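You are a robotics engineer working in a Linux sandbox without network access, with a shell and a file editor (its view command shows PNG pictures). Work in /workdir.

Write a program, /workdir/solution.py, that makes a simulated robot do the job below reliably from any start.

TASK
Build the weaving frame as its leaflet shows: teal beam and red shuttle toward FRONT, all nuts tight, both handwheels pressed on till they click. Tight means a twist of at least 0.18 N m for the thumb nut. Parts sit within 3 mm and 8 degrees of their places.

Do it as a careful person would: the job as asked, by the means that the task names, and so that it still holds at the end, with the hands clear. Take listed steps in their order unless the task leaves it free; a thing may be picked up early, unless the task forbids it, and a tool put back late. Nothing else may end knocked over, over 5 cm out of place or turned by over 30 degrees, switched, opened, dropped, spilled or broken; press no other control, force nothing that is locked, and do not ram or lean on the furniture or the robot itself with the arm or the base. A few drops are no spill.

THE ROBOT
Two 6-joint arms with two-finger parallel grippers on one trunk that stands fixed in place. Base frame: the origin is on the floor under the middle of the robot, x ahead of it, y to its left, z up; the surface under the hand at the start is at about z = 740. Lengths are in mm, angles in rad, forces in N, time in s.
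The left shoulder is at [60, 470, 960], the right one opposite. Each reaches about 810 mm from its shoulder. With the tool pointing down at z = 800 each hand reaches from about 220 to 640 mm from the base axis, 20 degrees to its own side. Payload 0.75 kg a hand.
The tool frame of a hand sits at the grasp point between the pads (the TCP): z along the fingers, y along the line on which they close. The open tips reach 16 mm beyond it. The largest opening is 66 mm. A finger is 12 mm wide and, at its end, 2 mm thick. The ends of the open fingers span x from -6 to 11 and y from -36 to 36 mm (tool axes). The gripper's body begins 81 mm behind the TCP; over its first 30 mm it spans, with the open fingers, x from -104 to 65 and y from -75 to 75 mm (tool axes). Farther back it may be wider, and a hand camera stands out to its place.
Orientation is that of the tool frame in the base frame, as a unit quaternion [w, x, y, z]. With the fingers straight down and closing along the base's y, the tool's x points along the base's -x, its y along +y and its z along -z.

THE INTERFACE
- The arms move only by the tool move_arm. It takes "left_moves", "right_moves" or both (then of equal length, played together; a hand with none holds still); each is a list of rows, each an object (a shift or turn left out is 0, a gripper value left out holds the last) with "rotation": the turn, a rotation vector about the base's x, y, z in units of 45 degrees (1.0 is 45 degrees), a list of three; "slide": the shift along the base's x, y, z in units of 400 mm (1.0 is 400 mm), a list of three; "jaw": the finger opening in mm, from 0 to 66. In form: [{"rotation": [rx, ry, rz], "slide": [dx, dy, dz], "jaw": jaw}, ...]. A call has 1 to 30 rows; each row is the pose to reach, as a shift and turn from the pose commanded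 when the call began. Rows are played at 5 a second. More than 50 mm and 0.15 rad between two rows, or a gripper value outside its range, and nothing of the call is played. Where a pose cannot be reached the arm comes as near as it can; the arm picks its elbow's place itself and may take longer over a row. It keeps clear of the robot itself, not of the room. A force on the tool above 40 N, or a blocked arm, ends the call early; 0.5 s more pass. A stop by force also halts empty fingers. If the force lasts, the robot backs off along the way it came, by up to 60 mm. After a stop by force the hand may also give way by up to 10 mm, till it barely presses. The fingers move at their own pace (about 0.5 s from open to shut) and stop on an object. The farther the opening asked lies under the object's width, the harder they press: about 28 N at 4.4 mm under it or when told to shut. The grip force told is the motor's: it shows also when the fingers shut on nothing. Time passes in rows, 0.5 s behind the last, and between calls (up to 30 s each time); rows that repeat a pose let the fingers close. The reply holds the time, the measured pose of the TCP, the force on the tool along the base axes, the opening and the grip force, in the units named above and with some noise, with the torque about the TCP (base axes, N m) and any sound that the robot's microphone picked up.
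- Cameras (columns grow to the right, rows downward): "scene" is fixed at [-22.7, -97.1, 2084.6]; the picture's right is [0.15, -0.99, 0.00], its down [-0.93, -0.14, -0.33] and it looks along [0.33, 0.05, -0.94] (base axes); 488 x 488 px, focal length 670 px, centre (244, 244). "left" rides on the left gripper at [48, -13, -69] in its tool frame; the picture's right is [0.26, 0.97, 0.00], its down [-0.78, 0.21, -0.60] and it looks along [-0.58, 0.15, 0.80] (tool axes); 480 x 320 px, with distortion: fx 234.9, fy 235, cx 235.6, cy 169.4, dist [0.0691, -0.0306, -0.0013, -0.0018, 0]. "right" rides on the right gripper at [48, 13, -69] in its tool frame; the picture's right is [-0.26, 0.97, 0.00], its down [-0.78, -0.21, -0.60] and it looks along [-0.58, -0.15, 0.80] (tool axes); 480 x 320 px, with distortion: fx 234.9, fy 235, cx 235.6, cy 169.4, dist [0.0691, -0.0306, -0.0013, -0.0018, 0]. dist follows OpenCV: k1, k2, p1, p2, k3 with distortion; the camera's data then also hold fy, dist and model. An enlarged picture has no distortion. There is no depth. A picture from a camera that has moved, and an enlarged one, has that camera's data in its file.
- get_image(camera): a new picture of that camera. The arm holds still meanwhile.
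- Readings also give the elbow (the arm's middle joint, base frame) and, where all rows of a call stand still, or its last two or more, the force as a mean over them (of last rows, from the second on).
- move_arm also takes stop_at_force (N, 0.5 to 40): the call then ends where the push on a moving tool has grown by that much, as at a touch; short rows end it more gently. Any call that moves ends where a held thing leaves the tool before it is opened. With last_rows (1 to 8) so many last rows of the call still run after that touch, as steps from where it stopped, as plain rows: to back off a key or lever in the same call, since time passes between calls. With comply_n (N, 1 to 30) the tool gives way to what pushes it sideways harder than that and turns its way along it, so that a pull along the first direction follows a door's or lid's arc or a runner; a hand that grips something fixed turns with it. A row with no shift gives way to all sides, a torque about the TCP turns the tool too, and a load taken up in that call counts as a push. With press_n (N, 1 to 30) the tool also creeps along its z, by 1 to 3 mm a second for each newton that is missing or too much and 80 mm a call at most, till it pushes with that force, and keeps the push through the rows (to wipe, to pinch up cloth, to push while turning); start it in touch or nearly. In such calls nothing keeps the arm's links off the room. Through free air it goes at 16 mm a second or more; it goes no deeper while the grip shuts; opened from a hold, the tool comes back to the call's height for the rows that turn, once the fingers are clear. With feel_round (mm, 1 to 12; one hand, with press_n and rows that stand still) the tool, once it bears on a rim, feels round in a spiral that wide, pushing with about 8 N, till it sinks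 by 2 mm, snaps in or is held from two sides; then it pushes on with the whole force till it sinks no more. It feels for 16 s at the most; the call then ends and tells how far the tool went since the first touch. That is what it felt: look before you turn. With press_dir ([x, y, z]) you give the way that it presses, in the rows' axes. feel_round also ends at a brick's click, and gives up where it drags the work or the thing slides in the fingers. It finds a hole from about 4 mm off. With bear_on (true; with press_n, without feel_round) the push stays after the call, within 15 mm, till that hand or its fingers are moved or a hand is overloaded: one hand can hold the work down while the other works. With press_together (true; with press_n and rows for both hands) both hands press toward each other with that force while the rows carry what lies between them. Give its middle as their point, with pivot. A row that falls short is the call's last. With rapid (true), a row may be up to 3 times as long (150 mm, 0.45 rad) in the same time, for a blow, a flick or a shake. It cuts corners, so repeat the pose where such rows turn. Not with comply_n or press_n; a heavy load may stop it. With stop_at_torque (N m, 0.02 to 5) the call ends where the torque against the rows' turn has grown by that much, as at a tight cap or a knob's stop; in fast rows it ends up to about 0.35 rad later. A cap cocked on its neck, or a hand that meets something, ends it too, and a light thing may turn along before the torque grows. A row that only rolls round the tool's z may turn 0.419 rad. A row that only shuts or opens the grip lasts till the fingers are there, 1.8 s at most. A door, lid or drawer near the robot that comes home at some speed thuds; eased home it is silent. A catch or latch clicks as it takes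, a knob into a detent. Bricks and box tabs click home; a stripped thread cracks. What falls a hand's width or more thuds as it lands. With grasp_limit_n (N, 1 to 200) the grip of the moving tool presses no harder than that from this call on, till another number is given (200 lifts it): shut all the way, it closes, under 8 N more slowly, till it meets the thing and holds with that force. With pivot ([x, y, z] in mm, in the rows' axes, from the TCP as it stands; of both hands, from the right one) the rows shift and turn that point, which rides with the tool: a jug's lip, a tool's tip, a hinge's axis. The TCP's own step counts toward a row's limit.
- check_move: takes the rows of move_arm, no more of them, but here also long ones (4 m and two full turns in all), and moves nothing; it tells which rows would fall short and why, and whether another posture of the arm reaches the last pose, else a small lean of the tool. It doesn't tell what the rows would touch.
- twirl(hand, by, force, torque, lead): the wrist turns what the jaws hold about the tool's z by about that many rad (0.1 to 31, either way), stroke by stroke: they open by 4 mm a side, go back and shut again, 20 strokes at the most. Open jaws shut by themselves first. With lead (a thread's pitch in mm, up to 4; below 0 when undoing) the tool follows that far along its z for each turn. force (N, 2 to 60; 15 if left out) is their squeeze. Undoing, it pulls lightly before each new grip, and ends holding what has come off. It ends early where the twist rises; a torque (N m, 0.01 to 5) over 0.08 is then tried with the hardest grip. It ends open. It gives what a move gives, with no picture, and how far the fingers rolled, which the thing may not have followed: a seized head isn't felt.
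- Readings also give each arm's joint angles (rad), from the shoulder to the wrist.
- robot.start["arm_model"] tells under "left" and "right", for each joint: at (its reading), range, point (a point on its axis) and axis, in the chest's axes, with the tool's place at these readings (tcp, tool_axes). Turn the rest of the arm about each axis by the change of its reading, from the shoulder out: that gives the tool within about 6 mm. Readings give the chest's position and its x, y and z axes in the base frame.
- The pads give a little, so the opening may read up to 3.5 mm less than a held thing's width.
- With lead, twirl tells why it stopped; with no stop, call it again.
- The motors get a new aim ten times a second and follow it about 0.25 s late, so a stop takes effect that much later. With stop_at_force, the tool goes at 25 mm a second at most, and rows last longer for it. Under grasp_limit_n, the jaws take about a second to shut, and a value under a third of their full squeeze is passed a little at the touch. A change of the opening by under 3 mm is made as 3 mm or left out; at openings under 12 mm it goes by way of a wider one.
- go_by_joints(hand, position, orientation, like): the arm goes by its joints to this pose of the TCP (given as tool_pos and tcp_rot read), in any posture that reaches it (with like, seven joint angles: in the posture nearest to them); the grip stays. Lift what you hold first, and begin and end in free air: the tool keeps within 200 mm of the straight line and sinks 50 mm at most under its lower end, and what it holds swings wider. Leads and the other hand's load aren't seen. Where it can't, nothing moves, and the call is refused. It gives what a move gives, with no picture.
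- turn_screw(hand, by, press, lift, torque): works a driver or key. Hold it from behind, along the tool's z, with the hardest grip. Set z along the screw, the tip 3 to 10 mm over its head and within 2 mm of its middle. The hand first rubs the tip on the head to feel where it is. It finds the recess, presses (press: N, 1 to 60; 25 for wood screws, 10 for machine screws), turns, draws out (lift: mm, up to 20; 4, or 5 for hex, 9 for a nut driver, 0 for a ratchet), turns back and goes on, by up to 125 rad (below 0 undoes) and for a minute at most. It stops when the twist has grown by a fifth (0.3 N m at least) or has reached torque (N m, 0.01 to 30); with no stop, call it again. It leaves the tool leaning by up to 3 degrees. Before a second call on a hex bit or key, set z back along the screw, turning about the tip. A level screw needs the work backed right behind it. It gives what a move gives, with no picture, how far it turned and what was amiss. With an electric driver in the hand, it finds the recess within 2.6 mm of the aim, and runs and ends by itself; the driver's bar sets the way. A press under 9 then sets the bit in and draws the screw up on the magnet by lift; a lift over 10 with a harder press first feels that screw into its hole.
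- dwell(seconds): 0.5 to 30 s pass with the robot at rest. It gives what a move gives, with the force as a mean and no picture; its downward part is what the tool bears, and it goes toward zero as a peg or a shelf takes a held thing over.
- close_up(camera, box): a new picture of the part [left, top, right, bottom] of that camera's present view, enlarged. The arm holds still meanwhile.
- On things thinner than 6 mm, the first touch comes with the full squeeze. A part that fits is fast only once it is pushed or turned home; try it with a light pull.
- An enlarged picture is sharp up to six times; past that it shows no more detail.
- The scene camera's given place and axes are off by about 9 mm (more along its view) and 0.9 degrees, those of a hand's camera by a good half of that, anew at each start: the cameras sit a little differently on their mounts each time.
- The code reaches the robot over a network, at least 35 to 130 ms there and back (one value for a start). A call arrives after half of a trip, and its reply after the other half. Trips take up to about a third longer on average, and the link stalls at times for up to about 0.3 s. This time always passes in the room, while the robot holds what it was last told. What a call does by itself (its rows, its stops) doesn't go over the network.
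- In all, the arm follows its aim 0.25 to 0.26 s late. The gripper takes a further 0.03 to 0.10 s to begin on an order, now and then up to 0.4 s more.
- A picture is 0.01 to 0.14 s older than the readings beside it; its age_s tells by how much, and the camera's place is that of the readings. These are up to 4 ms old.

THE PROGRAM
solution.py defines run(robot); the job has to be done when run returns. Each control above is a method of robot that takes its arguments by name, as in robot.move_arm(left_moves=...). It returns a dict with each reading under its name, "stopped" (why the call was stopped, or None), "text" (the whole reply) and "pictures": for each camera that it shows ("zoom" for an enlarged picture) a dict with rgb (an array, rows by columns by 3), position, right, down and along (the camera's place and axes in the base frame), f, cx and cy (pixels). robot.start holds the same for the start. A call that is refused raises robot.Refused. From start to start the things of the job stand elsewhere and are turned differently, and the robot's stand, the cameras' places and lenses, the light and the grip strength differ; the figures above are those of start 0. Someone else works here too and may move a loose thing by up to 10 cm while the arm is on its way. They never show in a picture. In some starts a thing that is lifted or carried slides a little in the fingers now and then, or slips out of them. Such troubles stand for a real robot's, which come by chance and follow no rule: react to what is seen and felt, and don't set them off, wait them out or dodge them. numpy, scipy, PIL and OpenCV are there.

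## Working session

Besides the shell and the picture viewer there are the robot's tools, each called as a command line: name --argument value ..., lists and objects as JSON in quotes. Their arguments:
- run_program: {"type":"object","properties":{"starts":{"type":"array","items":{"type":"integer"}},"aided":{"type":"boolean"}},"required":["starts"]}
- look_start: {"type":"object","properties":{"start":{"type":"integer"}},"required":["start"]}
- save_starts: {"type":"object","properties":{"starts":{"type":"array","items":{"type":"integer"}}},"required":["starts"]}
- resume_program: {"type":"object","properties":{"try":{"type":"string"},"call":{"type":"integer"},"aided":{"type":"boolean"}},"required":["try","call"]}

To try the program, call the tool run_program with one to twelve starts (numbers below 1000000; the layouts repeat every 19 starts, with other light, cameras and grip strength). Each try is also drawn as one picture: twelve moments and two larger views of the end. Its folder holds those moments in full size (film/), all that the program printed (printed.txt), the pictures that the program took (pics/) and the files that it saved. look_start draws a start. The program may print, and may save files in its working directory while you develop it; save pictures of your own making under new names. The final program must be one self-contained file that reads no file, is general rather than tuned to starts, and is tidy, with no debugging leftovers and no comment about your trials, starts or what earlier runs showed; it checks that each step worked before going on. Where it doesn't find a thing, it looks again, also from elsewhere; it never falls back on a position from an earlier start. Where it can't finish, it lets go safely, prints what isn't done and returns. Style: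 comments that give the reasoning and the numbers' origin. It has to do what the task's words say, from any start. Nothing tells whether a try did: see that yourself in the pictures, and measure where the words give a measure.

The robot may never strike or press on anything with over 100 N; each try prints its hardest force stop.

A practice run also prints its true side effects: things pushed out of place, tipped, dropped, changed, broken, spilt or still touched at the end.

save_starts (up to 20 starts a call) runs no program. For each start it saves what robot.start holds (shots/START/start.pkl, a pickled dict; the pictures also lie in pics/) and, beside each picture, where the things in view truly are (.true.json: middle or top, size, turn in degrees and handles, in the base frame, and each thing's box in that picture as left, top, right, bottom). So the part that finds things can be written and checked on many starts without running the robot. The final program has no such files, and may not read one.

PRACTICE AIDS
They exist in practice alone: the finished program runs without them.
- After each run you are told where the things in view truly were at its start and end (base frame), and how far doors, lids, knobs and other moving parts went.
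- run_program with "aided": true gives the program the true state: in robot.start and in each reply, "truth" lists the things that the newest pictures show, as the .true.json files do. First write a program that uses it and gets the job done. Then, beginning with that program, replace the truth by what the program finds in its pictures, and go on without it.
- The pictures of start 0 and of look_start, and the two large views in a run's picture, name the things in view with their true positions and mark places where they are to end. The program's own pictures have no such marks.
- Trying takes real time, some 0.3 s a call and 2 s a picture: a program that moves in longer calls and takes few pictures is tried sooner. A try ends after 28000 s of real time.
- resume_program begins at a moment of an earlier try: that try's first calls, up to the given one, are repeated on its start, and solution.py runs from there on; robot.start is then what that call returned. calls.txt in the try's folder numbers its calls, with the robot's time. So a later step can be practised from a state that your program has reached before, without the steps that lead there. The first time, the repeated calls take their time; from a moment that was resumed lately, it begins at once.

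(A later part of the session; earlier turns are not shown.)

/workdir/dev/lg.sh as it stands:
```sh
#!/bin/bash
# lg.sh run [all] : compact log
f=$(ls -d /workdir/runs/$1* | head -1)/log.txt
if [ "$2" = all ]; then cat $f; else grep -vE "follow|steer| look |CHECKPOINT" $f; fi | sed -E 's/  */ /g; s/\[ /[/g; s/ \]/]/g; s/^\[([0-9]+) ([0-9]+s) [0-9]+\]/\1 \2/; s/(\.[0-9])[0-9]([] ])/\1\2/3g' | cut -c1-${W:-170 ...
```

```bash
cd /workdir/dev; W=150 ./lg.sh 068_start125 all | awk '/MOVE nut/{n++} n>=4' | grep -E "MOVE|TROUBLE|found|look|measure nut|gripped|reached|lowered|odd|left the" | awk '$1>=815' | head -48 | cut -c1-125; echo; W=150 ./lg.sh 068_start128 all | awk '$1>=784 && $1<=826' | grep -E "MOVE|TROUBLE|found|look|measure nut|gripped|reached|lowered|odd|left the" | cut -c1-125;  echo; W=150 ./lg.sh 068_start127 all | awk '$1>=605 && $1<=642' | grep -E "MOVE|TROUBLE|found|look|measure cap|gripped|reached|lowered|odd|left the" | cut -c1-125
```

```text
816 1219s #125 look right True [0.3 0.4 -0. -2. 1.3 0.4] 2 0.56
818 1224s #126 look right True [0.1 -0.1 -0.1 -0.1 0.5 1.1] 1 0.61
818 1224s MOVE nut left 4.49 to [-75.53 10.8 16.1] lean [0.2 0. -0.9]
821 1232s #127 look left True [0.2 -0.2 0.1 0.4 2.2 0.3] 1 0.55
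821 1232s measure nut 1 tries 2 0.71 [-0.27 -0.1 -0.0 12.6 -5.4 0.0]
821 1232s odd 0.0
825 1236s reached [-0.25 0.18 -0.4]
826 1237s gripped 0.0 25.5
826 1237s TROUBLE the fingers shut to 0.0 mm on the nut 
833 1249s #128 look right True [-0.5 -0.2 -0.3 -0.1 -0.1 0.8] 1 0.6
836 1255s #129 look left True [-0.6 -0. 0. 0.2 -1.9 0.9] 3 0.56
836 1255s measure nut 1 tries 6 0.07 [0.45 1.1 0.0 -8.1 3.1 -0.0]
838 1259s #130 look left True [0.2 -0.2 -0.1 -0.6 -0.3 0.3] 1 0.54
838 1259s measure nut 1 tries 30 0.07 [0.73 -0.1 -0.0 7.6 2.9 0.2]
838 1259s found nut 0.81 [-134.8 306.6 8.1] [-0. 0. 1.] 180
838 1259s MOVE nut left 4.51 to [-67.53 8.4 16.1] lean [-0.2 0. -0.9]
840 1264s #131 look left True [-0.1 0.1 0.2 0.7 -0.5 1.1] 1 0.54
840 1264s measure nut 1 tries 4 0.68 [0.08 0.0 0.0 -1.6 -4.8 0.0]
840 1264s odd 0.0
845 1269s reached [0.39 -0.1 0.55]
846 1270s gripped 25.0 25.5
848 1271s #132 look left True [-0.2 -0.3 -0. 0.4 -0.3 -0.1] 1 0.54
848 1271s measure nut 1 tries 0 0.84 [0.51 -0.5 0.1 1.6 1.2 0.0]
851 1279s #133 look left False [0. 0. 0. 0. 0. 0.] False 0.54
851 1279s measure nut 1 tries 12 0.12 [0.13 0.0 -0. 0.2 0.4 -0.]
851 1279s odd 0.0
858 1285s lowered -0.38 of 0.5 owed 3.74 [0.5 0.3 0.3 -1.4 -0.3 5.4] [-2.7 3.5 3.6]
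861 1288s #134 look left True [0.1 0.4 0.1 -1.4 -0.8 -0.1] 1 0.54
861 1288s measure nut 1 tries 12 0.49 [-0.48 0.8 0.1 -4.3 -9.9 -0.0]
861 1288s TROUBLE the nut is not where it was set down 
866 1298s #135 look right True [-0.3 -0.1 -0.3 0.1 -0.3 0.7] 1 0.6
868 1300s #136 look right True [-0. -0.4 -0.1 1.3 -0.7 1.9] 1 0.58
870 1304s #137 look right True [-0.4 -0. -0.3 0.2 -1.4 0.6] 1 0.58
873 1312s #138 look left True [0. -0. -0.2 0.7 -0.7 0.6] 1 0.54
876 1320s #139 look right True [-0.1 -0. -0.2 0. 0.3 0.1] 0 0.56
879 1329s #140 look left True [-0.4 0.1 -0.1 -0.1 -0.9 0.8] 1 0.54
881 1333s #141 look left True [-0.2 0.2 0.1 -0.6 -0.5 -0.4] 0 0.54
884 1341s #142 look right True [-0.1 0. 0.1 0.2 0.1 0.3] 0 0.56
887 1350s #143 look left True [-0.1 0.1 -0.1 0.4 -0.4 1.1] 1 0.54
890 1359s #144 look right True [0.2 -0.1 0.4 -0.1 1.6 0.2] 1 0.57
893 1367s #145 look left True [0.3 -0.2 -0.6 -0.7 0.7 0.8] 3 0.56
896 1375s #146 look right True [0. 0.1 0.1 0.8 1.3 -0.9] 1 0.58
899 1382s #147 look left True [0.2 -0.1 -0. 0.4 0.8 -0.3] 0 0.56
902 1390s #148 look right True [-0. -0.3 0.1 0.1 -0.2 0.7] 1 0.57
905 1399s #149 look left True [-0.2 -0.1 0. 0.7 -0.9 -0.1] 1 0.54
908 1408s #150 look right True [0.1 0. -0.2 0.6 -0.8 0.7] 0 0.63
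910 1414s #151 look right True [0.3 -0.3 0. -0. -0. 1.3] 2 0.55
913 1423s #152 look left True [-0.1 0.2 0.2 -0.6 -0.3 0.3] 1 0.55

784 1156s #120 look left True [0. 0.1 -0.3 -0.6 0.8 -0.4] 1 0.54
784 1156s MOVE nut left 4.66 to [-39.64 -16.2 16.0] lean [0.2 0. -0.9]
786 1160s #121 look left True [0.1 -0.1 0.1 -1. -0.3 0.5] 1 0.54
786 1160s measure nut 1 tries 3 0.7 [-0.16 0.7 0.14 32.3 3.9 -0.2]
786 1160s odd 0.0
790 1164s reached [0.15 0.1 -0.64]
791 1165s gripped 24.6 25.5
793 1167s #122 look left True [0.2 -0.2 0.4 -0.1 0.9 0.3] 1 0.54
793 1167s measure nut 1 tries 3 0.71 [-0.58 -0.5 0.0 -0.9 -1.8 -0.0]
796 1176s #123 look left True [0. 0.3 0.3 -1.6 -0.4 0.2] 0 0.54
796 1176s measure nut 1 tries 6 0.65 [0.26 -0.4 -0.0 1.4 1.0 -0.0]
796 1176s odd 0.0
798 1178s lowered 0.97 of 0.5 owed 0.49 [-0.4 -0.7 -0.9 -0.9 4.2 2.9] [-4.2 6.1 1.1]
801 1181s #124 look left True [0.1 0.2 0.1 -0.9 -0.3 0.9] 1 0.54
801 1181s measure nut 1 tries 7 0.61 [0.14 0.7 -0.0 -33.9 -11.1 -0.1]
801 1181s MOVE nut right 2.93 to [95. -70.] lean [0. 0. -1.]
804 1189s #125 look right True [-0.1 -0.3 0. 0.3 1.2 -0.7] 1 0.66
804 1189s measure nut 1 tries 12 0.46 [-0.28 0.6 -0.0 -6.9 -1.2 -0.0]
804 1189s TROUBLE the nut is not where it was 
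809 1199s #126 look left True [-0. 0.1 -0. -0.1 0.9 0.6] 1 0.54
811 1201s #127 look left True [0.1 0.3 0.2 -0.9 0.2 0.3] 1 0.54
811 1201s measure nut 1 tries 3 0.69 [-0.74 1.2 -0.2 -1.3 3.3 -0.1]
811 1201s MOVE nut right 3.51 to [95. -70.] lean [0. 0. -1.]
814 1209s #128 look right False [0. 0. 0. 0. 0. 0.] False 0.65
814 1209s measure nut 1 tries 12 0.41 [0.2 0.2 0.02 5.8 2.1 -0.]
814 1209s TROUBLE the nut is not where it was 
819 1220s #129 look left True [0.2 0.2 -0.1 -0.6 0.3 0.6] 1 0.54
821 1222s #130 look left True [0. 0.3 -0.1 -0.5 0.1 0.3] 1 0.54
824 1227s #131 look left True [-0.1 -0.2 -0.2 0.1 -0.2 0.6] 1 0.54

605 868s #95 look right True [-0.3 -0.2 -0.1 0.3 -0.7 0.4] 1 0.56
605 868s MOVE cap left 19.03 to [-91.88 86.0 26.0] lean [0. 0.8 -0.5]
608 877s #96 look left True [0.1 -0.7 -0.1 2.1 0.1 0.5] 4 0.62
608 877s measure cap 1 tries 0 0.93 [3.05 -1.5 -1.6 -50.6 8.7 -30.0]
608 877s odd 0.0
612 881s reached [-0.35 -0.43 -0.5]
613 883s gripped 55.3 56
615 884s #97 look left True [-0.1 -0.5 -0.4 0.7 -1.4 0.8] 3 0.6
615 884s measure cap 1 tries 0 1.0 [0.6 -0.81 0.8 8.59 -0.4 -11.1]
618 894s #98 look left False [0. 0. 0. 0. 0. 0.] False 0.56
618 894s measure cap 1 tries 0 0.76 [0.22 0.1 0.1 -2.1 3.1 -3.6]
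618 894s odd 0.0
621 898s lowered 0.63 of 0.5 owed 0.3 [0.49 0.1 -0.7 3.3 -4.0 -1.] [0.4 -0. 1.7]
624 900s #99 look left True [0.1 -0.4 -0.2 -0.2 0.4 -0.6] 1 0.56
624 900s measure cap 1 tries 8 0.65 [-0.13 -0.8 0.5 -170.9 -60.4 -5.6]
624 900s MOVE cap right 12.75 to [-119.32 -71.9 10.] lean [0.2 0.9 0.]
628 914s #100 look right True [0.5 -0.6 -0. 1.2 1.1 -0.2] 1 0.55
628 914s measure cap 1 tries 12 0.46 [0.43 -0.5 0.1 -43.5 -11.3 1.9]
628 914s TROUBLE the cap is not where it was 
632 919s #101 look right True [0.3 0.1 0.2 -0.9 -1.3 0.8] 2 0.55
634 921s #102 look right True [0.5 0.1 0.3 -0.7 0.1 0.4] 1 0.55
636 928s #103 look right True [0.1 -0.3 -0.2 -0.3 -0.2 0.3] 1 0.55
638 932s #104 look right True [0.2 -0. -0.1 -0.3 -1. -0.3] 1 0.55
640 938s #105 look right True [-0.2 -0.5 -0.2 1.7 -1.4 1.5] 1 0.56
640 938s found cap 0.6 [-84.3 -388.5 6.] [0.25 -0.33 0.9] -140
642 949s #106 look right True [-0. -0.2 -0.3 0.4 -3.7 0.3] 2 0.56
```

```bash
cd /workdir; cat src/g_search.py
```

```text
# ======================================================================================
# Searching the pictures for a part: its colour tells where to try, its edges decide.
# ======================================================================================

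UPRIGHT, ON_SIDE, ON_OTHER_SIDE, UPSIDE_DOWN = (spin(EX, a * np.pi / 2) for a in (0, 1, -1, 2))
FLAT_DOWN = [UPRIGHT, spin(EY, np.pi / 2), spin(EY, -np.pi / 2)]
# For each kind: how many there are, the colour to look for, and the ways it can lie.
KINDS = {
    "base": (1, "board", [UPRIGHT]),
    "side": (2, "wood", [UPRIGHT, ON_SIDE]),
    "teal beam": (1, "teal", [UPRIGHT]),
    "cream beam": (1, "cream", [UPRIGHT]),
    "heddle": (1, "wood", FLAT_DOWN[:2]),
    "shuttle": (1, "red", FLAT_DOWN[:2]),
    "shed stick": (1, "walnut", FLAT_DOWN[:2]),
    "wheel": (2, "black", [UPRIGHT, ON_SIDE, ON_OTHER_SIDE]),
    "nut": (4, "brass", [UPRIGHT, UPSIDE_DOWN, ON_SIDE]),
    "cap": (4, "walnut", [UPRIGHT, ON_SIDE, ON_OTHER_SIDE, UPSIDE_DOWN]),
}
# The places that the mat's rack and cradles have for parts; they are tried first.
HOLDERS = {"shuttle": [(-75, -245, 16.7)], "shed stick": [(-28, -245, 16.6)],
           "teal beam": [(27, -245, 22)], "cream beam": [(93, -245, 22)],
           "heddle": [(148, -245, 12.6)], "wheel": [(-134, -150, 23.4), (-134, -220, 23.4)]}
HALF_TURN = spin(EZ, np.pi)
MAT_TOP = Shape([box(both(MAT_HALF[0] - 6), both(MAT_HALF[1] - 6), (-1, 0), "mat")])


def doubt_of(across, up, tilt, yaw):
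    """A pose's covariance from its spreads in mm and degrees."""
    return np.diag(np.array([across, across, up, tilt * DEG, tilt * DEG, yaw * DEG]) ** 2)


def covered(view, stage):
    """The pixels that these things take up, and a little more."""
    mask = np.zeros(view.rgb.shape[:2], np.uint8)
    for thing, T in stage:
        for solid in thing.shape.solids[thing.name in ("mat", "table"):]:
            corners = carry(T, solid.corners)
            if view.depth(corners).min() < 20:
                corners = carry(T, np.linspace(*solid.ends.swapaxes(0, 1), 30).reshape(-1, 3))
            corners = corners[view.depth(corners) >= 20]
            if len(corners):
                pixels = np.rint(view.project(corners)).astype(np.int32)
                cv2.fillConvexPoly(mask, cv2.convexHull(pixels), 1)
    return cv2.dilate(mask, np.ones((3, 3))) > 0


def looks_like(view, material):
    """For each pixel, from 0 to 1, whether it has that material's colour."""
    k = MATERIALS.index(material)
    rgb = cv2.GaussianBlur(view.rgb, (0, 0), 0.8)
    tone, table = chroma(rgb), CHROMAS[MATERIALS.index("table")]
    off = np.linalg.norm(tone - CHROMAS[k], axis=2) / TONE_SPREAD[k]
    if material == "walnut":  # the table is as dark where it is shaded, but yellower
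        off += 6 * ((tone - CHROMAS[k]) @ unit(table - CHROMAS[k]) / 0.27 - 0.15).clip(0)
    # Brightness counts against the mat's: shade takes much away, a gleam adds little.
    light = np.log(rgb.mean(2) + LOG_FLOOR) - BRIGHTNESS[k]
    if view.blue.mean() > 0.02:
        light -= np.log(np.median(rgb[view.blue].mean(1)) + LOG_FLOOR) - BRIGHTNESS[0]
    off = np.hypot(off, np.maximum(light - 0.25, -0.7 - light).clip(0) / 0.12)
    return (1 / (1 + (off / 2) ** 4) * ~view.blue).astype(np.float32)


def lay(name, T, heights):
    """The part at that place, tipped and lowered till it lies as low as it can."""
    shape = SHAPES[name]
    T, middle = T @ pose(shape.middle), shape.middle
    tips = np.arange(-27, 28, 3) * DEG if name == "cap" else [0]
    trials = np.array([nudge(T, np.r_[0, 0, 0, a, b, 0]) @ pose(-middle)
                       for a, b in itertools.product(tips, repeat=2)])
    points = SKINS[name] @ trials[:, :3, :3].swapaxes(1, 2) + trials[:, None, :3, 3]
    lifts = (heights.under(points, 0.0) - points[..., 2]).max(1)
    tipped = np.linalg.norm(gap(trials, T)[:, 3:], axis=1)
    best = np.argmin(lifts + 4 * tipped)
    return shift(z=lifts[best]) @ trials[best]


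def on_table(places):
    """Whether a part can lie at these places: behind the table's edge, and not under the leaflet."""
    return (places[..., 0] > -198) & ((places[..., 0] < LEAFLET + 15) | (np.abs(places[..., 1]) > 220))


def likely_places(name, views, things, heights, count):
    """Poses at which the part would account for colour not accounted for."""
    _, material, rests = KINDS[name]
    shape, cell = SHAPES[name], 3.0
    # The yellow cloth, off the mat's left end, would pass for brass.
    low, high = (-220.0, -430.0), (340.0, 400.0 if name == "nut" else 520.0)
    votes = []
    for view in views:
        taken = covered(view, view.stage(things))
        # Over the mat, anything that is not blue is worth a try; beside it, all is pale wood.
        over_mat = covered(view, [(Thing("mat's top", MAT_TOP), pose())]) & ~view.blue
        telling = np.where(over_mat | (material not in ("wood", "board")), 2, 1)
        vote = np.maximum(telling * looks_like(view, material) - 1, 1.4 * over_mat - 1)
        votes.append(np.dstack([vote * ~taken, ~taken]))
    coloured = np.concatenate([s.corners for s in shape.solids
                               if s.material == MATERIALS.index(material)])
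    places = []
    for rest, ground in itertools.product(rests, (4, TABLE_Z + 2) if name == "cap" else (2,)):
        corners = carry(rest, coloured - shape.middle)
        level = (corners[:, 2].max() + corners[:, 2].min()) / 2 - carry(
            rest, shape.corners - shape.middle)[:, 2].min()
        total = 0
        for view, vote in zip(views, votes):
            laid, seen = from_above(view, level + ground, low, high, cell, vote.astype(np.float32))
            total = total + laid * seen[..., None]
        evidence = (total[..., 0] / (total[..., 1] + 0.7)).astype(np.float32)
        size = int(np.abs(corners).max() * 1.5 / cell) + 5
        scores, yaws = [], np.arange(0, 180, np.clip(400 / shape.radius, 4, 15)) * DEG
        for yaw in yaws:
            inside = np.zeros((2 * size + 1,) * 2, np.uint8)
            cells = carry(spin(EZ, yaw), corners)[:, 1::-1] / cell + size
            cv2.fillConvexPoly(inside, cv2.convexHull(np.rint(cells).astype(np.int32)), 1)
            around = cv2.dilate(inside, np.ones((9, 9))) - cv2.dilate(inside, np.ones((3, 3)))
            kernel = inside / inside.sum() - 0.5 * around / around.sum()
            scores.append(cv2.filter2D(evidence, -1, kernel.astype(np.float32)))
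        best, yaw_at = np.max(scores, 0), yaws[np.argmax(scores, 0)]
        best[~on_table(low + cell * np.stack(np.indices(best.shape), -1))] = 0
        for _ in range(count):
            i, j = np.unravel_index(best.argmax(), best.shape)
            if best[i, j] < 0.3:
                break
            for half in (pose(), HALF_TURN):
                T = flat(*(low + cell * np.array([i, j])), 0, yaw_at[i, j]) @ half @ rest
                places.append(lay(name, T @ pose(-shape.middle), heights))
            cv2.circle(best, (int(j), int(i)), int(min(shape.radius, 35) / cell), -9, -1)
    return places


def exposure(thing, T, views, things):
    """Which of a thing's points, at that pose, each view has a free sight of."""
    points = carry(T, SKINS[thing.name][::1 + len(SKINS[thing.name]) // 60])
    free = np.zeros((len(views), len(points)), bool)
    for view, row in zip(views, free):
        depth, pixels = view.depth(points), view.project(points)
        inside = view.holds(pixels, 3) & (depth > 20)
        if inside.any():
            stage = [(t, P) for t, P in view.stage(things) if t is not thing]
            row[inside] = cast(stage, view.T[:3, 3], view.rays(pixels[inside]))[0] > depth[inside] - 3
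    return free


def best_views(thing, T, views, things, count):
    """The views that show most of a thing at that pose, the nearer the better."""
    worth = exposure(thing, T, views, things).mean(1) / [
        max(view.depth(carry(T, thing.shape.middle)), 60) for view in views]
    return [views[k] for k in np.argsort(-worth)[:count] if worth[k] > 0.25 * worth.max()]


def try_at(thing, T, views, things, rough=1.0, riders=()):
    """Fits a part from a rough pose, with the (thing, pose on it) pairs that ride on it.
    Returns how well the edges show, and the pose."""
    views = best_views(thing, T, views, things, 4)
    if not views:
        return 0.0, T
    loose = thing.name == "cap"
    spread = doubt_of(5 * rough, 4 if loose else 1.5, 12 if loose else 1.5, 8 * rough)
    turns = np.linspace(-1, 1, 7) * rough * 8 / thing.shape.radius
    middle = carry(T, thing.shape.middle) - T[:3, 3]
    search = np.array([np.r_[(x, y, 0) - np.cross(EZ * yaw, middle), 0, 0, yaw] for x, y, yaw in
                       itertools.product(*[np.linspace(-8, 8, 9) * rough] * 2, turns)])
    group, poses = zip((thing, T), *[(rider, T @ on) for rider, on in riders])
    poses, _, merit = fit(group, views, things, spread, (10 * rough, 4.0, 2.5, 1.5), poses, search)
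    return merit, poses[0]


ENOUGH = 0.5  # the agreement from which a part counts as seen; wrong poses reach about 0.4
SURE = 0.75  # from here on, a fit needs no second thoughts
# How a fit may have gone wrong, as moves in the part's own frame. Along a side the slots repeat.
# A cap is nearly a plain block, and may lie on its back or lean on something.
MISTAKES = {"side": [shift(x) for x in range(-60, 61, 15)],
            "cap": [shift(z=CAP_HEIGHT / 2) @ spin(EX, lean * DEG) @ shift(z=-CAP_HEIGHT / 2) @ way_up
                    for way_up in (pose(), TURN_OVER) for lean in (-25, 0, 25)]}


def apart(shape, A, B):
    """How far any corner of a shape's box moves from one pose to the other."""
    corners = list(itertools.product(*zip(shape.low, shape.high)))
    return np.linalg.norm(carry(A, corners) - carry(B, corners), axis=1).max()


def overlaps(thing, other):
    """Whether a good part of one thing would lie inside the other."""
    points = carry(inverse(other.T) @ thing.T, 0.7 * SKINS[thing.name] + 0.3 * thing.shape.middle)
    inside = [(points @ solid.normals.T < solid.offsets).all(1) for solid in other.shape.solids]
    return np.any(inside, 0).mean() > 0.3


def search(missing, haunts, views, things, stand, enough):
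    """Gives poses to as many of these parts, all of one kind, as the views show. Returns
    the places where something like them shows, but not well enough."""
    name, found, hints = missing[0].name, [], []
    probe = Thing(name, SHAPES[name])
    for rough in (0, 1, 2):
        known, places = [t for t in things if t not in missing] + found, haunts
        if rough:
            heights = Heights(stand, [(t.shape, t.T) for t in known if t.holder is None])
            places = likely_places(name, views, known, heights, len(missing) - len(found) + rough)
        if rough == 2 and name == "cap":  # a gleam may leave too little colour to tell its heading
            middles = [carry(T, probe.shape.middle)[:2] for T in reversed(places)]
            spots = {tuple(np.rint(middle / 20)): middle for middle in middles}
            places = [lay(name, flat(*spot, 0, yaw * DEG) @ pose(-probe.shape.middle), heights)
                      for spot in spots.values() for yaw in range(0, 360, 36)]
        tries = sorted((try_at(probe, T, views, known, max(rough, 1)) for T in places),
                       key=lambda pair: -pair[0])
        # A second go, from where the first ended, catches parts that were only half met.
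        again, beyond_doubt = [], 0.95 if name == "cap" else SURE
        for merit, T in tries:
            if 0.3 < merit < beyond_doubt and all(apart(probe.shape, T, P) > 4 for P in again):
                again.append(T)
        tries += [try_at(probe, T @ mistake, views, known)
                  for T in again[:12] for mistake in MISTAKES.get(name, [pose()])]
        for merit, probe.T in sorted(tries, key=lambda pair: -pair[0]):
            if merit < ENOUGH or len(found) == len(missing):
                break
            others = [t for t in known + found if t.name not in ("mat", "table", "base")]
            # A fit may have strayed along the line of sight; then other views give it the lie.
            if (not on_table(probe.middle) or any(overlaps(probe, t) for t in others)
                    or try_at(probe, probe.T, views, known)[0] < 0.8 * ENOUGH):
                continue
            # A sliver at a picture's border fits nearly anything.
            shown = exposure(probe, probe.T, views, known).any(0).mean()
            if rough and merit * min(shown / 0.7, 1) < enough:
                hints.append(probe.middle)
            else:
                found.append(missing[len(found)])
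                found[-1].T = probe.T
                log('found', name, merit, probe.middle.round(1), probe.T[:3, 2], round(yaw_of(probe.T) / DEG))  #DEV
        if len(found) == len(missing):
            return []
    return hints
```

```bash
cd /workdir; ls; wc -l src/*.py; cat src/k_handling.py
```

```text
__pycache__
dev
final.sh
mk.sh
mont.py
pics
runs
shots
solution.py
src
start0
    82 src/a_geometry.py
    96 src/b_solids.py
   100 src/b_things.py
   122 src/c_kinematics.py
   317 src/d_edges.py
   233 src/e_locate.py
    96 src/f_room.py
   233 src/g_search.py
   357 src/h_arm.py
   260 src/i_bench.py
   282 src/j_grasps.py
   548 src/k_handling.py
   235 src/l_fastening.py
   316 src/m_dragging.py
   306 src/n_job.py
  3583 total

# ======================================================================================
# Taking parts, setting them down and putting them in.
# ======================================================================================

FRAME_SEEN = 0.6  # from afar; a frame that is off along its long edges reaches 0.5
BEARING = 7.0  # N upward; in free air the reading stays within 4 N
# The heights over its seat at which a part can catch on the frame: on the studs' tips, on
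# the sides' tops with its shoulders, and on the rims of its slots.
CATCHES = {"side": (66,), "teal beam": (27, 20), "cream beam": (27, 20), "cap": (21, 6),
           "nut": (9,), "heddle": (34, 27), "shuttle": (20, 12), "shed stick": (20, 12)}
# A part that stays lower than this, even when rubbed about, is past its catches: it binds, or a
# finger bears on something. Let go, it drops. Lifted, a side would take the frame up with it.
DROPS = {"side": 54, "teal beam": 8, "cream beam": 8}
# A slat's middle hangs so far below its ends, and has 1 mm of play between the sides. If it is
# off by more, a shoulder goes down the slot and stays on its floor.
SLATS, BEAMS = {"heddle": 6, "shuttle": 8, "shed stick": 8}, ("teal beam", "cream beam")
SLAT_DOWN = 1.4  # with only one end down, the hand may be as little as 2 mm too high
LONG = (*SLATS, *BEAMS)
# Degrees by which a load may have swung about the tool's axes. A nut's tilt hardly shows, and its
# weight has no lever to swing it. A slat lies flat between the pads.
SWINGS = {"nut": (0.5, 0.7, 1.0), **dict.fromkeys(SLATS, (0.02, 3.0, 0.6))}


def perches(name, place):
    """Its seat, and the poses at which a long part stays if it does not get there: on top of both
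    sides, which stand 140 mm apart, or with one end on a side, with one shoulder in a slot, or
    slid so far that one end is down on the board."""
    rim = CATCHES[name][-1]
    rests = [(0, rim / 2, rim / 140)]  # shift along it, rise, tilt
    if name in SLATS:
        slope = (SIDE_HEIGHT - rim) / 100
        rests += [(2.5, SLATS[name] / 2, SLATS[name] / 140), (21, SLATS[name] - 39 * slope, slope)]
    return place @ np.array([pose(), shift(z=rim)] + [shift(y=tip * off, z=rise) @ spin(EX, tip * tilt)
                                                      for off, rise, tilt in rests for tip in (1, -1)])


def doubt_at_rest(part, mm=2.0):
    """The longer a lying part is, the less it can be tilted from how it was last seen."""
    half, axes = (part.shape.high - part.shape.low) / 2, part.T[:3, :3]
    tilts = mm * np.minimum(1.5 * DEG, 0.6 / np.hypot(np.roll(half, 1), np.roll(half, 2)))
    spread = doubt_of(mm, mm / 2, 0, mm)
    spread[3:, 3:] += axes * tilts ** 2 @ axes.T
    return spread


def slipped(T, like):
    """Of the poses in the hand that a part can slide and swing to from pose like, the nearest to T."""
    pinch = pose(PINCH)
    step = gap(pinch, T @ inverse(like) @ pinch) * (1, 0, 1, 0, 1, 0)
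    return nudge(pinch, step) @ inverse(pinch) @ like


def doubt_in_hand(arm, slip=1.0, askew=1.0):
    """A held part may slide between the fingers and swing about their closing line; else they
    keep it in their middle and square to their faces. The two factors scale these two doubts."""
    axes, lever = arm.tool[:3, :3], arm.load.world[:3, 3] - carry(arm.tool, PINCH)
    slopes = np.block([[axes, np.cross(axes.T, lever).T], [np.zeros((3, 3)), axes]])
    spread = np.r_[1.5, 0.5, 1.5, np.array(SWINGS.get(arm.load.name, (1.5, 3.0, 1.0))) * DEG]
    return slopes @ np.diag(spread * (slip, askew, slip, askew, slip, askew)) ** 2 @ slopes.T


def twin_like(name, T, like):
    """Of the poses that are the same as T for that part, the one nearest to another."""
    twins = GRASPS[name].twins if name in GRASPS else [pose()]
    if len(twins) > 2:  # round
        axis = unit(turn_of(twins[1]))
        return T @ spin(axis, turn_of(inverse(T) @ like) @ axis)
    return min(T @ twins, key=lambda twin: size_of(gap(twin, like))[1])


class Handling(Bench):
    def __init__(self, robot):
        super().__init__(robot)
        self.seats = [Seat(step, *seat) for step, seats in enumerate(STEPS) for seat in seats]
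        self.rng = np.random.default_rng(0)
        self.grudges = collections.Counter()  # added costs of the grasps that have failed
        self.suspicions = collections.Counter()  # how often each part or seat has been in doubt
        self.looked_into = []  # places on the mat that have seemed odd
        self.balks = []  # the arm, the seat and the frame's pose wherever a part did not go in
        self.bad_handles = []  # places on the frame where it could not be taken

    @property
    def frame(self):
        return [self.base] + [seat.part for seat in self.seats if seat.part is not None]

    @property
    def loose(self):
        return [part for part in self.parts[1:] if part.seat is None]

    @property
    def aboard(self):
        """The loose parts that lie on the base, and go where it goes."""
        return [part for part in self.loose if part.holder is None and part.T is not None
                and (np.abs(carry(inverse(self.base.T), part.middle)[:2]) < (115, 86)).all()]

    def put_frame(self, T):
        motion = T @ inverse(self.base.T)
        for part in self.frame + self.aboard:
            part.T = motion @ part.T

    def haunts(self, name):
        """A part that is lost may have stayed at a seat to which it was brought."""
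        places = [self.base.T @ shift(y=-6 * (name == "wheel")) @ seat.last_held
                  for seat in self.seats if seat.name == name and seat.tried and seat.part is None]
        if places and name in LONG:
            places = list(perches(name, places[0]))
        return super().haunts(name) + places

    def at_seat(self, part, seat):
        """Whether a part sits in a seat; a nut may be anywhere on its stud, a wheel on its stub."""
        off = (inverse(self.base.T @ seat.T) @ part.world)[:3, 3]
        play = {"nut": EZ * np.clip(off[2], 0, 9), "wheel": EY * np.clip(off[1], -13, 0)}
        place = self.base.T @ pose(play.get(part.name, 0 * EZ)) @ seat.T
        return apart(part.shape, part.world, twin_like(part.name, place, part.world)) < 4

    def perch_of(self, part):
        """If a loose slat lies about where it was brought: the nearest pose in which it can stay."""
        if part.name not in SLATS or part.T is None or part.holder or part.seat:
            return None
        poses = [twin_like(part.name, T, part.T) for seat in self.seats
                 if seat.name == part.name and seat.tried
                 for T in perches(part.name, self.base.T @ seat.T)]
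        return min((T for T in poses if apart(part.shape, T, part.T) < 15), default=None,
                   key=lambda T: apart(part.shape, T, part.T))

    def put_in(self, part, seat):
        part.seat, seat.part, seat.done = seat, part, part.name != "nut"
        if seat.done:
            part.T = twin_like(part.name, self.base.T @ seat.T, part.T)

    def unseat(self, part):
        if part.seat is not None:
            part.seat.part, part.seat.done, part.seat = None, False, None

    def measure(self, group, views, spread, tries=12, enough=ENOUGH):
        """Fits a group of things in the views; if they show poorly, then also from poses
        round about. Returns whether they showed."""
        start = [thing.world for thing in group]
        best = (-np.inf, 0, start)
        for k in range(tries + 1):
            wide = spread * (4 if k else 1)
            off = self.rng.multivariate_normal(np.zeros(6), wide) * min(k, 0.5 + k / 8)
            motion = nudge(start[0], off) @ inverse(start[0])
            poses, _, merit = fit(group, views, self.things, wide, (6.0, 3.0, 1.5),
                                  [motion @ T for T in start], start=start[0])
            if len(group) == 1:
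                poses[0] = twin_like(group[0].name, poses[0], start[0])
            # An unlikely pose has to agree with the pictures clearly better than a likely one.
            off = gap(start[0], poses[0])
            score = merit - 0.04 * (k > 0) - min(0.008 * off @ np.linalg.solve(spread, off), 0.12)
            best = max(best, (score, merit, poses), key=lambda entry: entry[0])
            if best[1] > SURE - 0.02 * k:
                break
        log('  measure', group[0].name, len(group), 'tries', k, best[1], gap(start[0], best[2][0]) * [1, 1, 1, 1e3, 1e3, 1e3])  #DEV
        if best[1] > enough:
            for thing, T in zip(group, best[2]):
                thing.T = T if thing.holder is None else inverse(thing.holder.tool) @ T
        return best[1] > enough

    def measure_load(self, arm, views, doubt=1.0, enough=ENOUGH):
        """Measures how a part lies in the hand. Returns whether it showed."""
        part, before = arm.load, arm.load.T
        part.T = slipped(part.T, inverse(GRASPS[part.name].poses[part.grasp]))
        spread = doubt_in_hand(arm, doubt, max(doubt, 1))
        if not self.measure([part], views, spread, int(12 * doubt ** 2), enough):
            part.T = before
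            return False
        part.grasp, twin = GRASPS[part.name].nearest(inverse(part.T), part.grasp)
        part.T = part.T @ twin
        return True

    def sees_load(self, arm, view):
        """Measures the load anew, and returns whether it shows. The hand's own camera sees a slat
        edge-on, and tells its swing three times worse than the way that it lay in the rack; so
        there, only a clear change counts."""
        if arm.load.name not in SLATS:
            return self.measure_load(arm, [view])
        if not self.measure_load(arm, [view], 0.1, 0.55):
            self.measure_load(arm, [view], enough=0.7)
        return True

    def check_load(self, arm, view):
        if not self.sees_load(arm, view):
            raise Trouble(f"the {arm.load.name} does not show in the hand", arm.load)

    def measure_frame(self, view):
        """From close by, many of the frame's edges are wood on wood and do not show."""
        return self.measure(self.frame, [view], doubt_of(0.7, 0.15, 0.04, 0.3), 0, enough=0.4)

    def find_frame(self, *arms):
        """Steps back for a view of the whole frame, and searches for it if it has moved."""
        last, views = self.base.T, []
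        riders = [(part, inverse(last) @ part.T) for part in self.frame[1:]]
        rest = [thing for thing in self.things if thing not in self.frame + self.aboard]
        for distance, heading in ((240, None), (300, 45), (300, -45), (380, 0)):
            for arm in arms or self.nearest_arms(self.base.middle):
                view = self.view_of(arm, self.base.middle, distance, heading)
                if view is not None:
                    views.append(view)
                    break
            else:
                continue
            best = try_at(self.base, last, views, rest, 1, riders)
            if best[0] < FRAME_SEEN:
                places = [shift(x, y) @ last for x, y in itertools.product((-26, 0, 26), repeat=2)]
                places += [T for T in likely_places("base", views, rest, self.heights(self.parts), 2)
                           if T[:3, 0] @ last[:3, 0] > 0]
                for rough in (1.8, 1):
                    tries = sorted((try_at(self.base, T, views, rest, rough, riders) for T in places),
                                   key=lambda pair: -pair[0])
                    best, places = tries[0], [T for _, T in tries[:3]]
            log('  frame', best[0], gap(last, best[1]) * [1, 1, 1, 1e3, 1e3, 1e3])  #DEV
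            if best[0] > (FRAME_SEEN if len(views) < 3 else ENOUGH):
                self.put_frame(flat(*best[1][:2, 3], 0, yaw_of(best[1])))
                self.measure_frame(view)
                return
        raise Trouble("the frame is not to be found", self.base)

    def check_mat(self, view):
        """Someone else may have put a part where the mat is taken to be bare."""
        taken = cv2.dilate(np.uint8(covered(view, view.stage(self.things))), np.ones((15, 15))) > 0
        red, _, blue = cv2.split(cv2.GaussianBlur(view.rgb, (0, 0), 1.2))
        # In deep shade the mat is no longer blue, but it does not turn warm.
        odd = covered(view, [(Thing("mat's top", MAT_TOP), pose())]) & ~taken & (red > 1.05 * blue + 8)
        spots = on_level(view, np.argwhere(cv2.erode(np.uint8(odd), np.ones((7, 7))))[:, ::-1], 0.0)
        for place in self.looked_into:
            spots = spots[np.linalg.norm(spots - place, axis=1) > 30]
        area = (view.depth(spots) ** 2).sum() / view.f ** 2
        log('  odd', area)  #DEV
        if area > 200:  # mm², two fifths of a nut
            self.looked_into.append(spots[np.linalg.norm(spots - np.median(spots, 0), axis=1).argmin()])
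            raise Trouble("something unknown lies on the mat", place=self.looked_into[-1])

    def reach_for(self, arm, thing, grasp):
        """Brings the open fingers down round a thing that was just measured. The shoulder
        sticks and then slips, now and then too far; then the hand comes in anew."""
        goal = thing.T @ grasp
        for within in (2.5, 3.0, 4.0):
            arm.line(backed_off(goal, 25), backed_off(goal, 9), pace=14)
            for off in (5, 1.3, 0.3, 0.3):
                if arm.force[2] > BEARING + 2:
                    raise Trouble(f"a finger came down on the {thing.name} or beside it", thing)
                if off > 1 or size_of(gap(arm.tool @ pose(PINCH), goal @ pose(PINCH)))[0] > 1.3:
                    arm.steer(backed_off(goal, off), PINCH)
            miss = carry(inverse(goal) @ arm.tool, PINCH) - PINCH
            log('  reached', miss)  #DEV
            if np.linalg.norm(miss) < within:
                return
        raise Trouble(f"the fingers did not get round the {thing.name}", thing)

    def take(self, move):
        arm, part = move.arm, move.part
        part.T = planned = part.T @ move.twin
        opening = max(squeeze((part.T @ move.grasp)[None], width, self.heights([part]))[1][0]
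                      for width in (move.width, move.width + 30 * abs(move.skew)))
        self.travel(arm, arm.model.joints(backed_off(part.T @ move.grasp, HOVER)), opening)
        view = arm.look()
        # On the frame a slat shows poorly, but the fingers tell whether it is there.
        perched = self.perch_of(part) is not None and self.measure_frame(view)
        if perched:
            part.T = self.perch_of(part)
        elif not self.measure([part], [view], doubt_at_rest(part)):
            raise Trouble(f"the {part.name} is not where it was", part)
< truncated lines 293-326 >
...s, self.heights()
        tools = goals @ inverse(part.T)
        for judged in (tools, goals @ grasps.poses[part.grasp]):
            cost, openings = squeeze(judged, grasps.widths[part.grasp], heights)
            cost += np.maximum(strain(arm, judged), strain(arm, pose(back) @ judged))
            cost += 0.1 * np.abs(arm.model.joints(tools) - arm.q).max(1)
            cost[~(bearable(arm, tools, heights) & bearable(arm, pose(back) @ tools, heights))] = np.inf
            if part.name == "nut":  # the first stroke has to be long enough to start the thread
                cost -= 0.3 * arm.side * arm.model.joints(tools)[:, 5]
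            if np.isfinite(cost.min()):
                return goals[cost.argmin()], openings[cost.argmin()]
        raise Trouble(f"as it lies in the hand, the {part.name} cannot be set down as planned")

    def lower(self, arm, goal, point, end, stride=2.5):
        """Steers the load down till a point of it is at that height over its goal, or till it
        bears on something. Returns the height at which it stays."""
        at, target = carry(arm.load.T, point), carry(goal, point)
        off = carry(arm.tool, at) - target
        owed = 0.0  # how far the arm has fallen behind; friction alone accounts for up to 8 mm
        for _ in range(60):
            if off[2] < end + 0.5 or arm.force[2] > BEARING or owed > (11 if arm.force[2] > 3 else 20):
                break
            step = min(stride / max(np.linalg.norm(off[:2]), 1), off[2] - end + 0.7)
            arm.steer(shift(z=off[2] - step) @ goal @ inverse(arm.load.T), at)
            before, off = off, carry(arm.tool, at) - target
            owed = max(owed + 0.8 * step - (before - off)[2], 0)
        log('  lowered', off[2], 'of', end, 'owed', owed, gap(arm.load.world, goal) * [1, 1, 1, 1e3, 1e3, 1e3], arm.force)  #DEV
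        return off[2]

    def park(self, move):
        arm, part = move.arm, move.part
        goal, opening = self.best_twin(arm, move.goal)
        self.travel(arm, arm.model.joints(shift(z=30) @ goal @ inverse(part.T)))
        view = arm.look()
        self.sees_load(arm, view)
        self.check_mat(view)
        goal = twin_like(part.name, goal, part.world)
        arm.line(shift(z=4) @ goal @ inverse(part.T), pace=12)
        self.lower(arm, goal, part.shape.middle, 0.5)
        self.let_go(arm, opening)
        part.T = goal if part.name in LONG else lay(part.name, part.T, self.heights([part]))
        if not self.measure([part], [arm.look()], doubt_at_rest(part, 2.5)):
            raise Trouble(f"the {part.name} is not where it was set down", part)

    def watch(self, arm, goal):
        """A hand's camera sees a slat that it holds only edge-on, so the other one comes to
        look at it from the side, where nothing hides its goal. Returns whether it could."""
        other, tool = arm.other, goal @ inverse(arm.load.T)
        q, poses, _ = self.side_views(other, arm.load, shift(z=12) @ goal,
                                      [(Thing("body", BODY), tool), arm.riders(tool)[0]])
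        free = (other.off_other_arm(q) > 130) & (other.off_other(poses, other.outline()) > 60)
        log('  watch', free.sum())  #DEV
        if free.any():
            self.travel(other, q[free][0], WIDEST, alone=False)
        return free.any()

    def measure_both(self, arm, watched):
        """Measures the frame and the load over it. Returns whether the frame showed."""
        part, views = arm.load, [arm.other.look()] if watched else []
        views.append(arm.look())
        shows = [self.measure_frame(view) for view in views]
        if watched and all(shows):
            # The cameras differ by half a millimetre; the frame brings them to agree.
            seen = fit(self.frame, views[:1], self.things, doubt_of(0.7, 0.3, 0.04, 0.3), (3.0, 1.5))
            views[0].T = self.base.T @ inverse(seen[0][0]) @ views[0].T
        if part.name not in SLATS:
            if not self.measure_load(arm, views, enough=0.38):
                raise Trouble(f"the {part.name} does not show in the hand", part)
        elif watched:
            # Against the frame, the fit of a slat strays to other long edges. So it counts only
            # from the side, only for how the slat has slipped, and only if it is a good one.
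            still = fit([part], views[:1], self.things, doubt_of(0.2, 0.2, 0.05, 0.1), (2.5, 1.5))[2]
            before = part.T
            self.measure([part], views[:1], doubt_in_hand(arm, 1, 0.4), enough=max(still + 0.02, 0.6))
            part.T = slipped(part.T, before)
        return any(shows)

    def hover(self, arm, goal, height):
        """Takes the load straight up to a height over its goal, and only then squares it."""
        part = arm.load
        tool = shift(z=height) @ goal @ inverse(part.T)
        bottom, floor = (carry(T, part.shape.corners)[:, 2].min() for T in (part.world, goal))
        low = bottom - floor
        if low < height:
            arm.line(shift(z=height + 5 - low) @ arm.tool, pace=10)
        arm.line(shift(z=5) @ tool, tool, pace=12)
        if size_of(gap(arm.tool, tool))[0] > 8 and arm.home_in(shift(z=3) @ tool, 4) > 8:
            raise Trouble(f"the {arm.name} arm does not get the {part.name} over its place")

    def guided(self, part, goal):
        """Past a catch the frame itself guides a part, and knows better than the cameras. The
        goal, moved to where the part is in the ways that are settled."""
        off, axes = gap(goal, part.world), self.base.T[:3, :3]
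        passed = [catch > off[2] + 2.5 for catch in CATCHES[part.name]]
        settled = (passed[-1] or passed[0] and part.name == "cap",
                   passed[0] and part.name not in SLATS, False)
        aside = axes @ (np.clip(off[:3] @ axes, -4, 4) * settled)
        return nudge(goal, np.r_[aside, 0, 0, np.clip(off[5], -0.05, 0.05) * passed[-1]])

    def slide_in(self, arm, goal, gauged=True):
        """A slat that stands on a shoulder has swung in the fingers till its other end is down.
        Slides it to and fro, farther each time, till it drops or its low shoulder strikes a side;
        there it swings back about that end. gauged: whether the hand's height over the goal tells
        when it is down. Returns whether it is."""
        part, along, stops = arm.load, self.base.T[:3, 1], []
        start, lever = carry(arm.tool, PINCH), carry(inverse(part.T), PINCH)[2] / STUD_Y

        def state():
            return (carry(arm.tool, PINCH) - start) @ along, part.world[2, 3] - goal[2, 3]

        place, height = state()
        down = SLAT_DOWN if gauged else -np.inf
        for mark in (6, -8, 9, -10):  # 20 mm off its seat, an end would leave its slot
            if height < down:
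                break
            drop = max(height - 1, 1.5 if gauged else 2.5)
            if arm.slide(PINCH, (mark - place) * along, drop):
                place, height = state()
                stops.append((np.sign(mark), place))
                arm.slide(PINCH, -np.sign(mark) * max(height, 0.5) * lever * along, drop)
            # Held fast both ways, it is between the sides, and only a finger bears on something.
            if any(way != other and abs(a - b) < 3
                   for (way, a), (other, b) in itertools.combinations(stops, 2)):
                return True
            self.lower(arm, shift(z=-state()[1] - 4 * (not gauged)) @ part.world, np.zeros(3), 0, 2.0)
            before, (place, height) = height, state()
            if before - height > 3.5:  # both ends have come down
                down += 1.5
        return height < down

    def sink(self, arm, goal, depth):
        """Lowers the load to a height over its goal, feeling for the way where it catches.
        Returns whether it got there. The hand's height tells, however the load has swung."""
        part = arm.load
        for _ in range(4):
            height = self.lower(arm, self.guided(part, goal), np.zeros(3), depth, 2.0)
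            if part.name in SLATS and depth == 0 and height < SLATS[part.name] + 2:
                return self.slide_in(arm, goal)
            if height < max(depth + 1.5, 2.5):
                return True
            # A nut sinks too little to be felt, and what is jammed only needs a small shake.
            if part.name == "nut" or not arm.feel_in(part.T[:3, 3], -EZ, 1 / max(part.shape.radius, 45),
                                                     1 if height < DROPS.get(part.name, 0) - 2 else 3):
                break
        return False

    def insert(self, move):
        """Lowers the load into its seat, with a look after each place where it can catch.
        Returns the opening with which to let go, and the arm that has the better view."""
        arm, part, seat = move.arm, move.part, move.seat
        catches, floor = CATCHES[part.name], LET_GO["nut"] * (part.name == "nut")
        goal, opening = self.best_twin(arm, self.base.T @ seat.last_held)
        place = shift(z=-LET_GO.get(part.name, 0)) @ inverse(self.base.T) @ goal
        over = shift(z=catches[0] + 20) @ place @ inverse(part.T)
        self.travel(arm, arm.model.joints(self.base.T @ over))
        watched, stalled, failures = False, False, 0
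        for peck in range(24):
            if not watched and (failures == 3 or peck == 0 and part.name in SLATS):
                watched = self.watch(arm, self.base.T @ place)
            # The hand and its load may hide nearly all of the frame.
            shows = self.measure_both(arm, watched)
            if not shows and peck == 0:
                self.find_frame(arm)
                self.travel(arm, arm.model.joints(self.base.T @ over))
                watched = watched and self.watch(arm, self.base.T @ place)
                shows = self.measure_both(arm, watched)
            if not shows and watched:
                raise Trouble("the frame is not where it was", self.base)
            goal = twin_like(part.name, self.base.T @ place, part.world)
            goal = nudge(goal, _LOG.get('inject', np.zeros(6)))  #DEV
            height = part.world[2, 3] - goal[2, 3]
            tilted = apart(part.shape, part.world, shift(z=height) @ self.guided(part, goal)) > 3
            if part.name in LONG:  # with both ends in their slots, it cannot go astray
                tilted &= height + STUD_Y * abs(part.world[2, 1]) > catches[-1] - 2
            log('  peck', peck, 'height', height, tilted, gap(part.world, goal) * [1, 1, 1, 1e3, 1e3, 1e3])  #DEV
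            if part.name == "nut" and height < floor + 1.5 and not tilted:
                return opening, arm
            if part.name in SLATS and apart(part.shape, part.world, goal) < 2.5:
                return opening, arm.other if watched else arm
            if peck == 0 or tilted or stalled:
                failures += peck > 0
                if failures > 8:
                    break
                # What the cameras cannot tell is found by trying to the side, spread evenly.
                aside = 0.6 * np.sqrt(failures) * np.exp(2.4j * failures)
                goal = shift(aside.real, aside.imag) @ goal
                tool = shift(z=floor) @ goal @ inverse(part.T)
                if not bearable(arm, tool[None], self.heights())[0]:
                    raise Trouble(f"the {part.name} has turned too far in the fingers", part)
                height = catches[0] + 7
                self.hover(arm, goal, height)
            depth = max([catch - 4.5 for catch in catches if catch < height + 2.5], default=0)
            free = 4 + SLATS.get(part.name, 0)  # down to here, nothing is in its way
            if depth == 0 and height > free + 6:
                arm.line(shift(z=free) @ self.guided(part, goal) @ inverse(part.T), pace=8)
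            # A long part that keeps catching with one end is put in by feel alone.
            if depth < floor + 3 or failures > 1 and part.name in LONG:
                depth = floor
            stalled = not self.sink(arm, goal, depth)
            # A cap that stays 6 mm high is taken to stand on its tongue, the first three times. A
            # slat may have swung unseen; let go, it settles, and can be taken anew.
            tired = failures > (0 if part.name in SLATS else 2)
            drops = part.world[2, 3] - goal[2, 3] < DROPS.get(part.name, 8 * tired)
            if depth == 0 and not stalled or stalled and drops and part.name != "nut":
                return opening, arm.other if watched else arm
        raise Trouble(f"the {part.name} does not go in", part)

    def sits(self, part, seat, views):
        """Whether these views show a part in a seat."""
        part.T = goal = twin_like(part.name, self.base.T @ seat.T, part.T)
        if part.name in LONG:
            # Its long edges agree in part even when it is perched; so those poses compete.
            poses, spread = perches(part.name, goal), doubt_of(1.2, 0.8, 0.3, 0.8)
            merits = np.array([[fit([part], [view], self.things, spread, (3.0, 1.5), [T])[2]
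                                for T in poses] for view in views])
            seated, *others = merits.sum(0)
            part.T = poses[merits.sum(0).argmax()]
            log('  SEATED?', part.name, merits.round(2).tolist())  #DEV
            least, lead = (0.3, -0.05) if seat.felt else (0.42, 0.16 - 0.04 * len(views))
            return merits[:, 0].max() > least and seated > max(others) + lead
        shows = self.measure([part], views, doubt_at_rest(part, 1.2) + doubt_of(0, 1.3, 0, 0))
        log('  SEATED?', part.name, shows, apart(part.shape, part.T, goal), gap(goal, part.T) * [1, 1, 1, 1e3, 1e3, 1e3])  #DEV
        if not (shows and apart(part.shape, part.T, goal) < 4):
            return False
        part.T = goal
        return True

    def confirm(self, arm, part, seat):
        """Looks whether a part that was let go sits in its seat: from where an arm is, if one
        is given, and from elsewhere if need be."""
        long, views = part.name in LONG, []
        for k, heading in enumerate((None,) * (arm is not None) + (60, -60, 0)):
            if k == 1 + long:  # the frame itself may have been moved
                self.find_frame()
            if heading is None:
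                view = arm.look()
            elif long:
                view = self.look_across(part, views)
            else:
                view = self.look_at(part.middle, 150, heading)
            if view is not None:
                self.measure_frame(view)
                views = views + [view] if long else [view]
                if self.sits(part, seat, views):
                    if part.seat is None:
                        self.put_in(part, seat)
                    return
        self.unseat(part)
        self.suspicions[seat] += 1
        stays = part.name in SLATS and self.suspicions[seat] % 3  # it is felt for where it was left
        raise Trouble(f"the {part.name} does not sit in its place", None if stays else part)
```

save_starts --starts '[0]'

```text
shots/0: start.pkl, pics/000_scene.true.json, pics/000_right.true.json, pics/000_left.true.json
```

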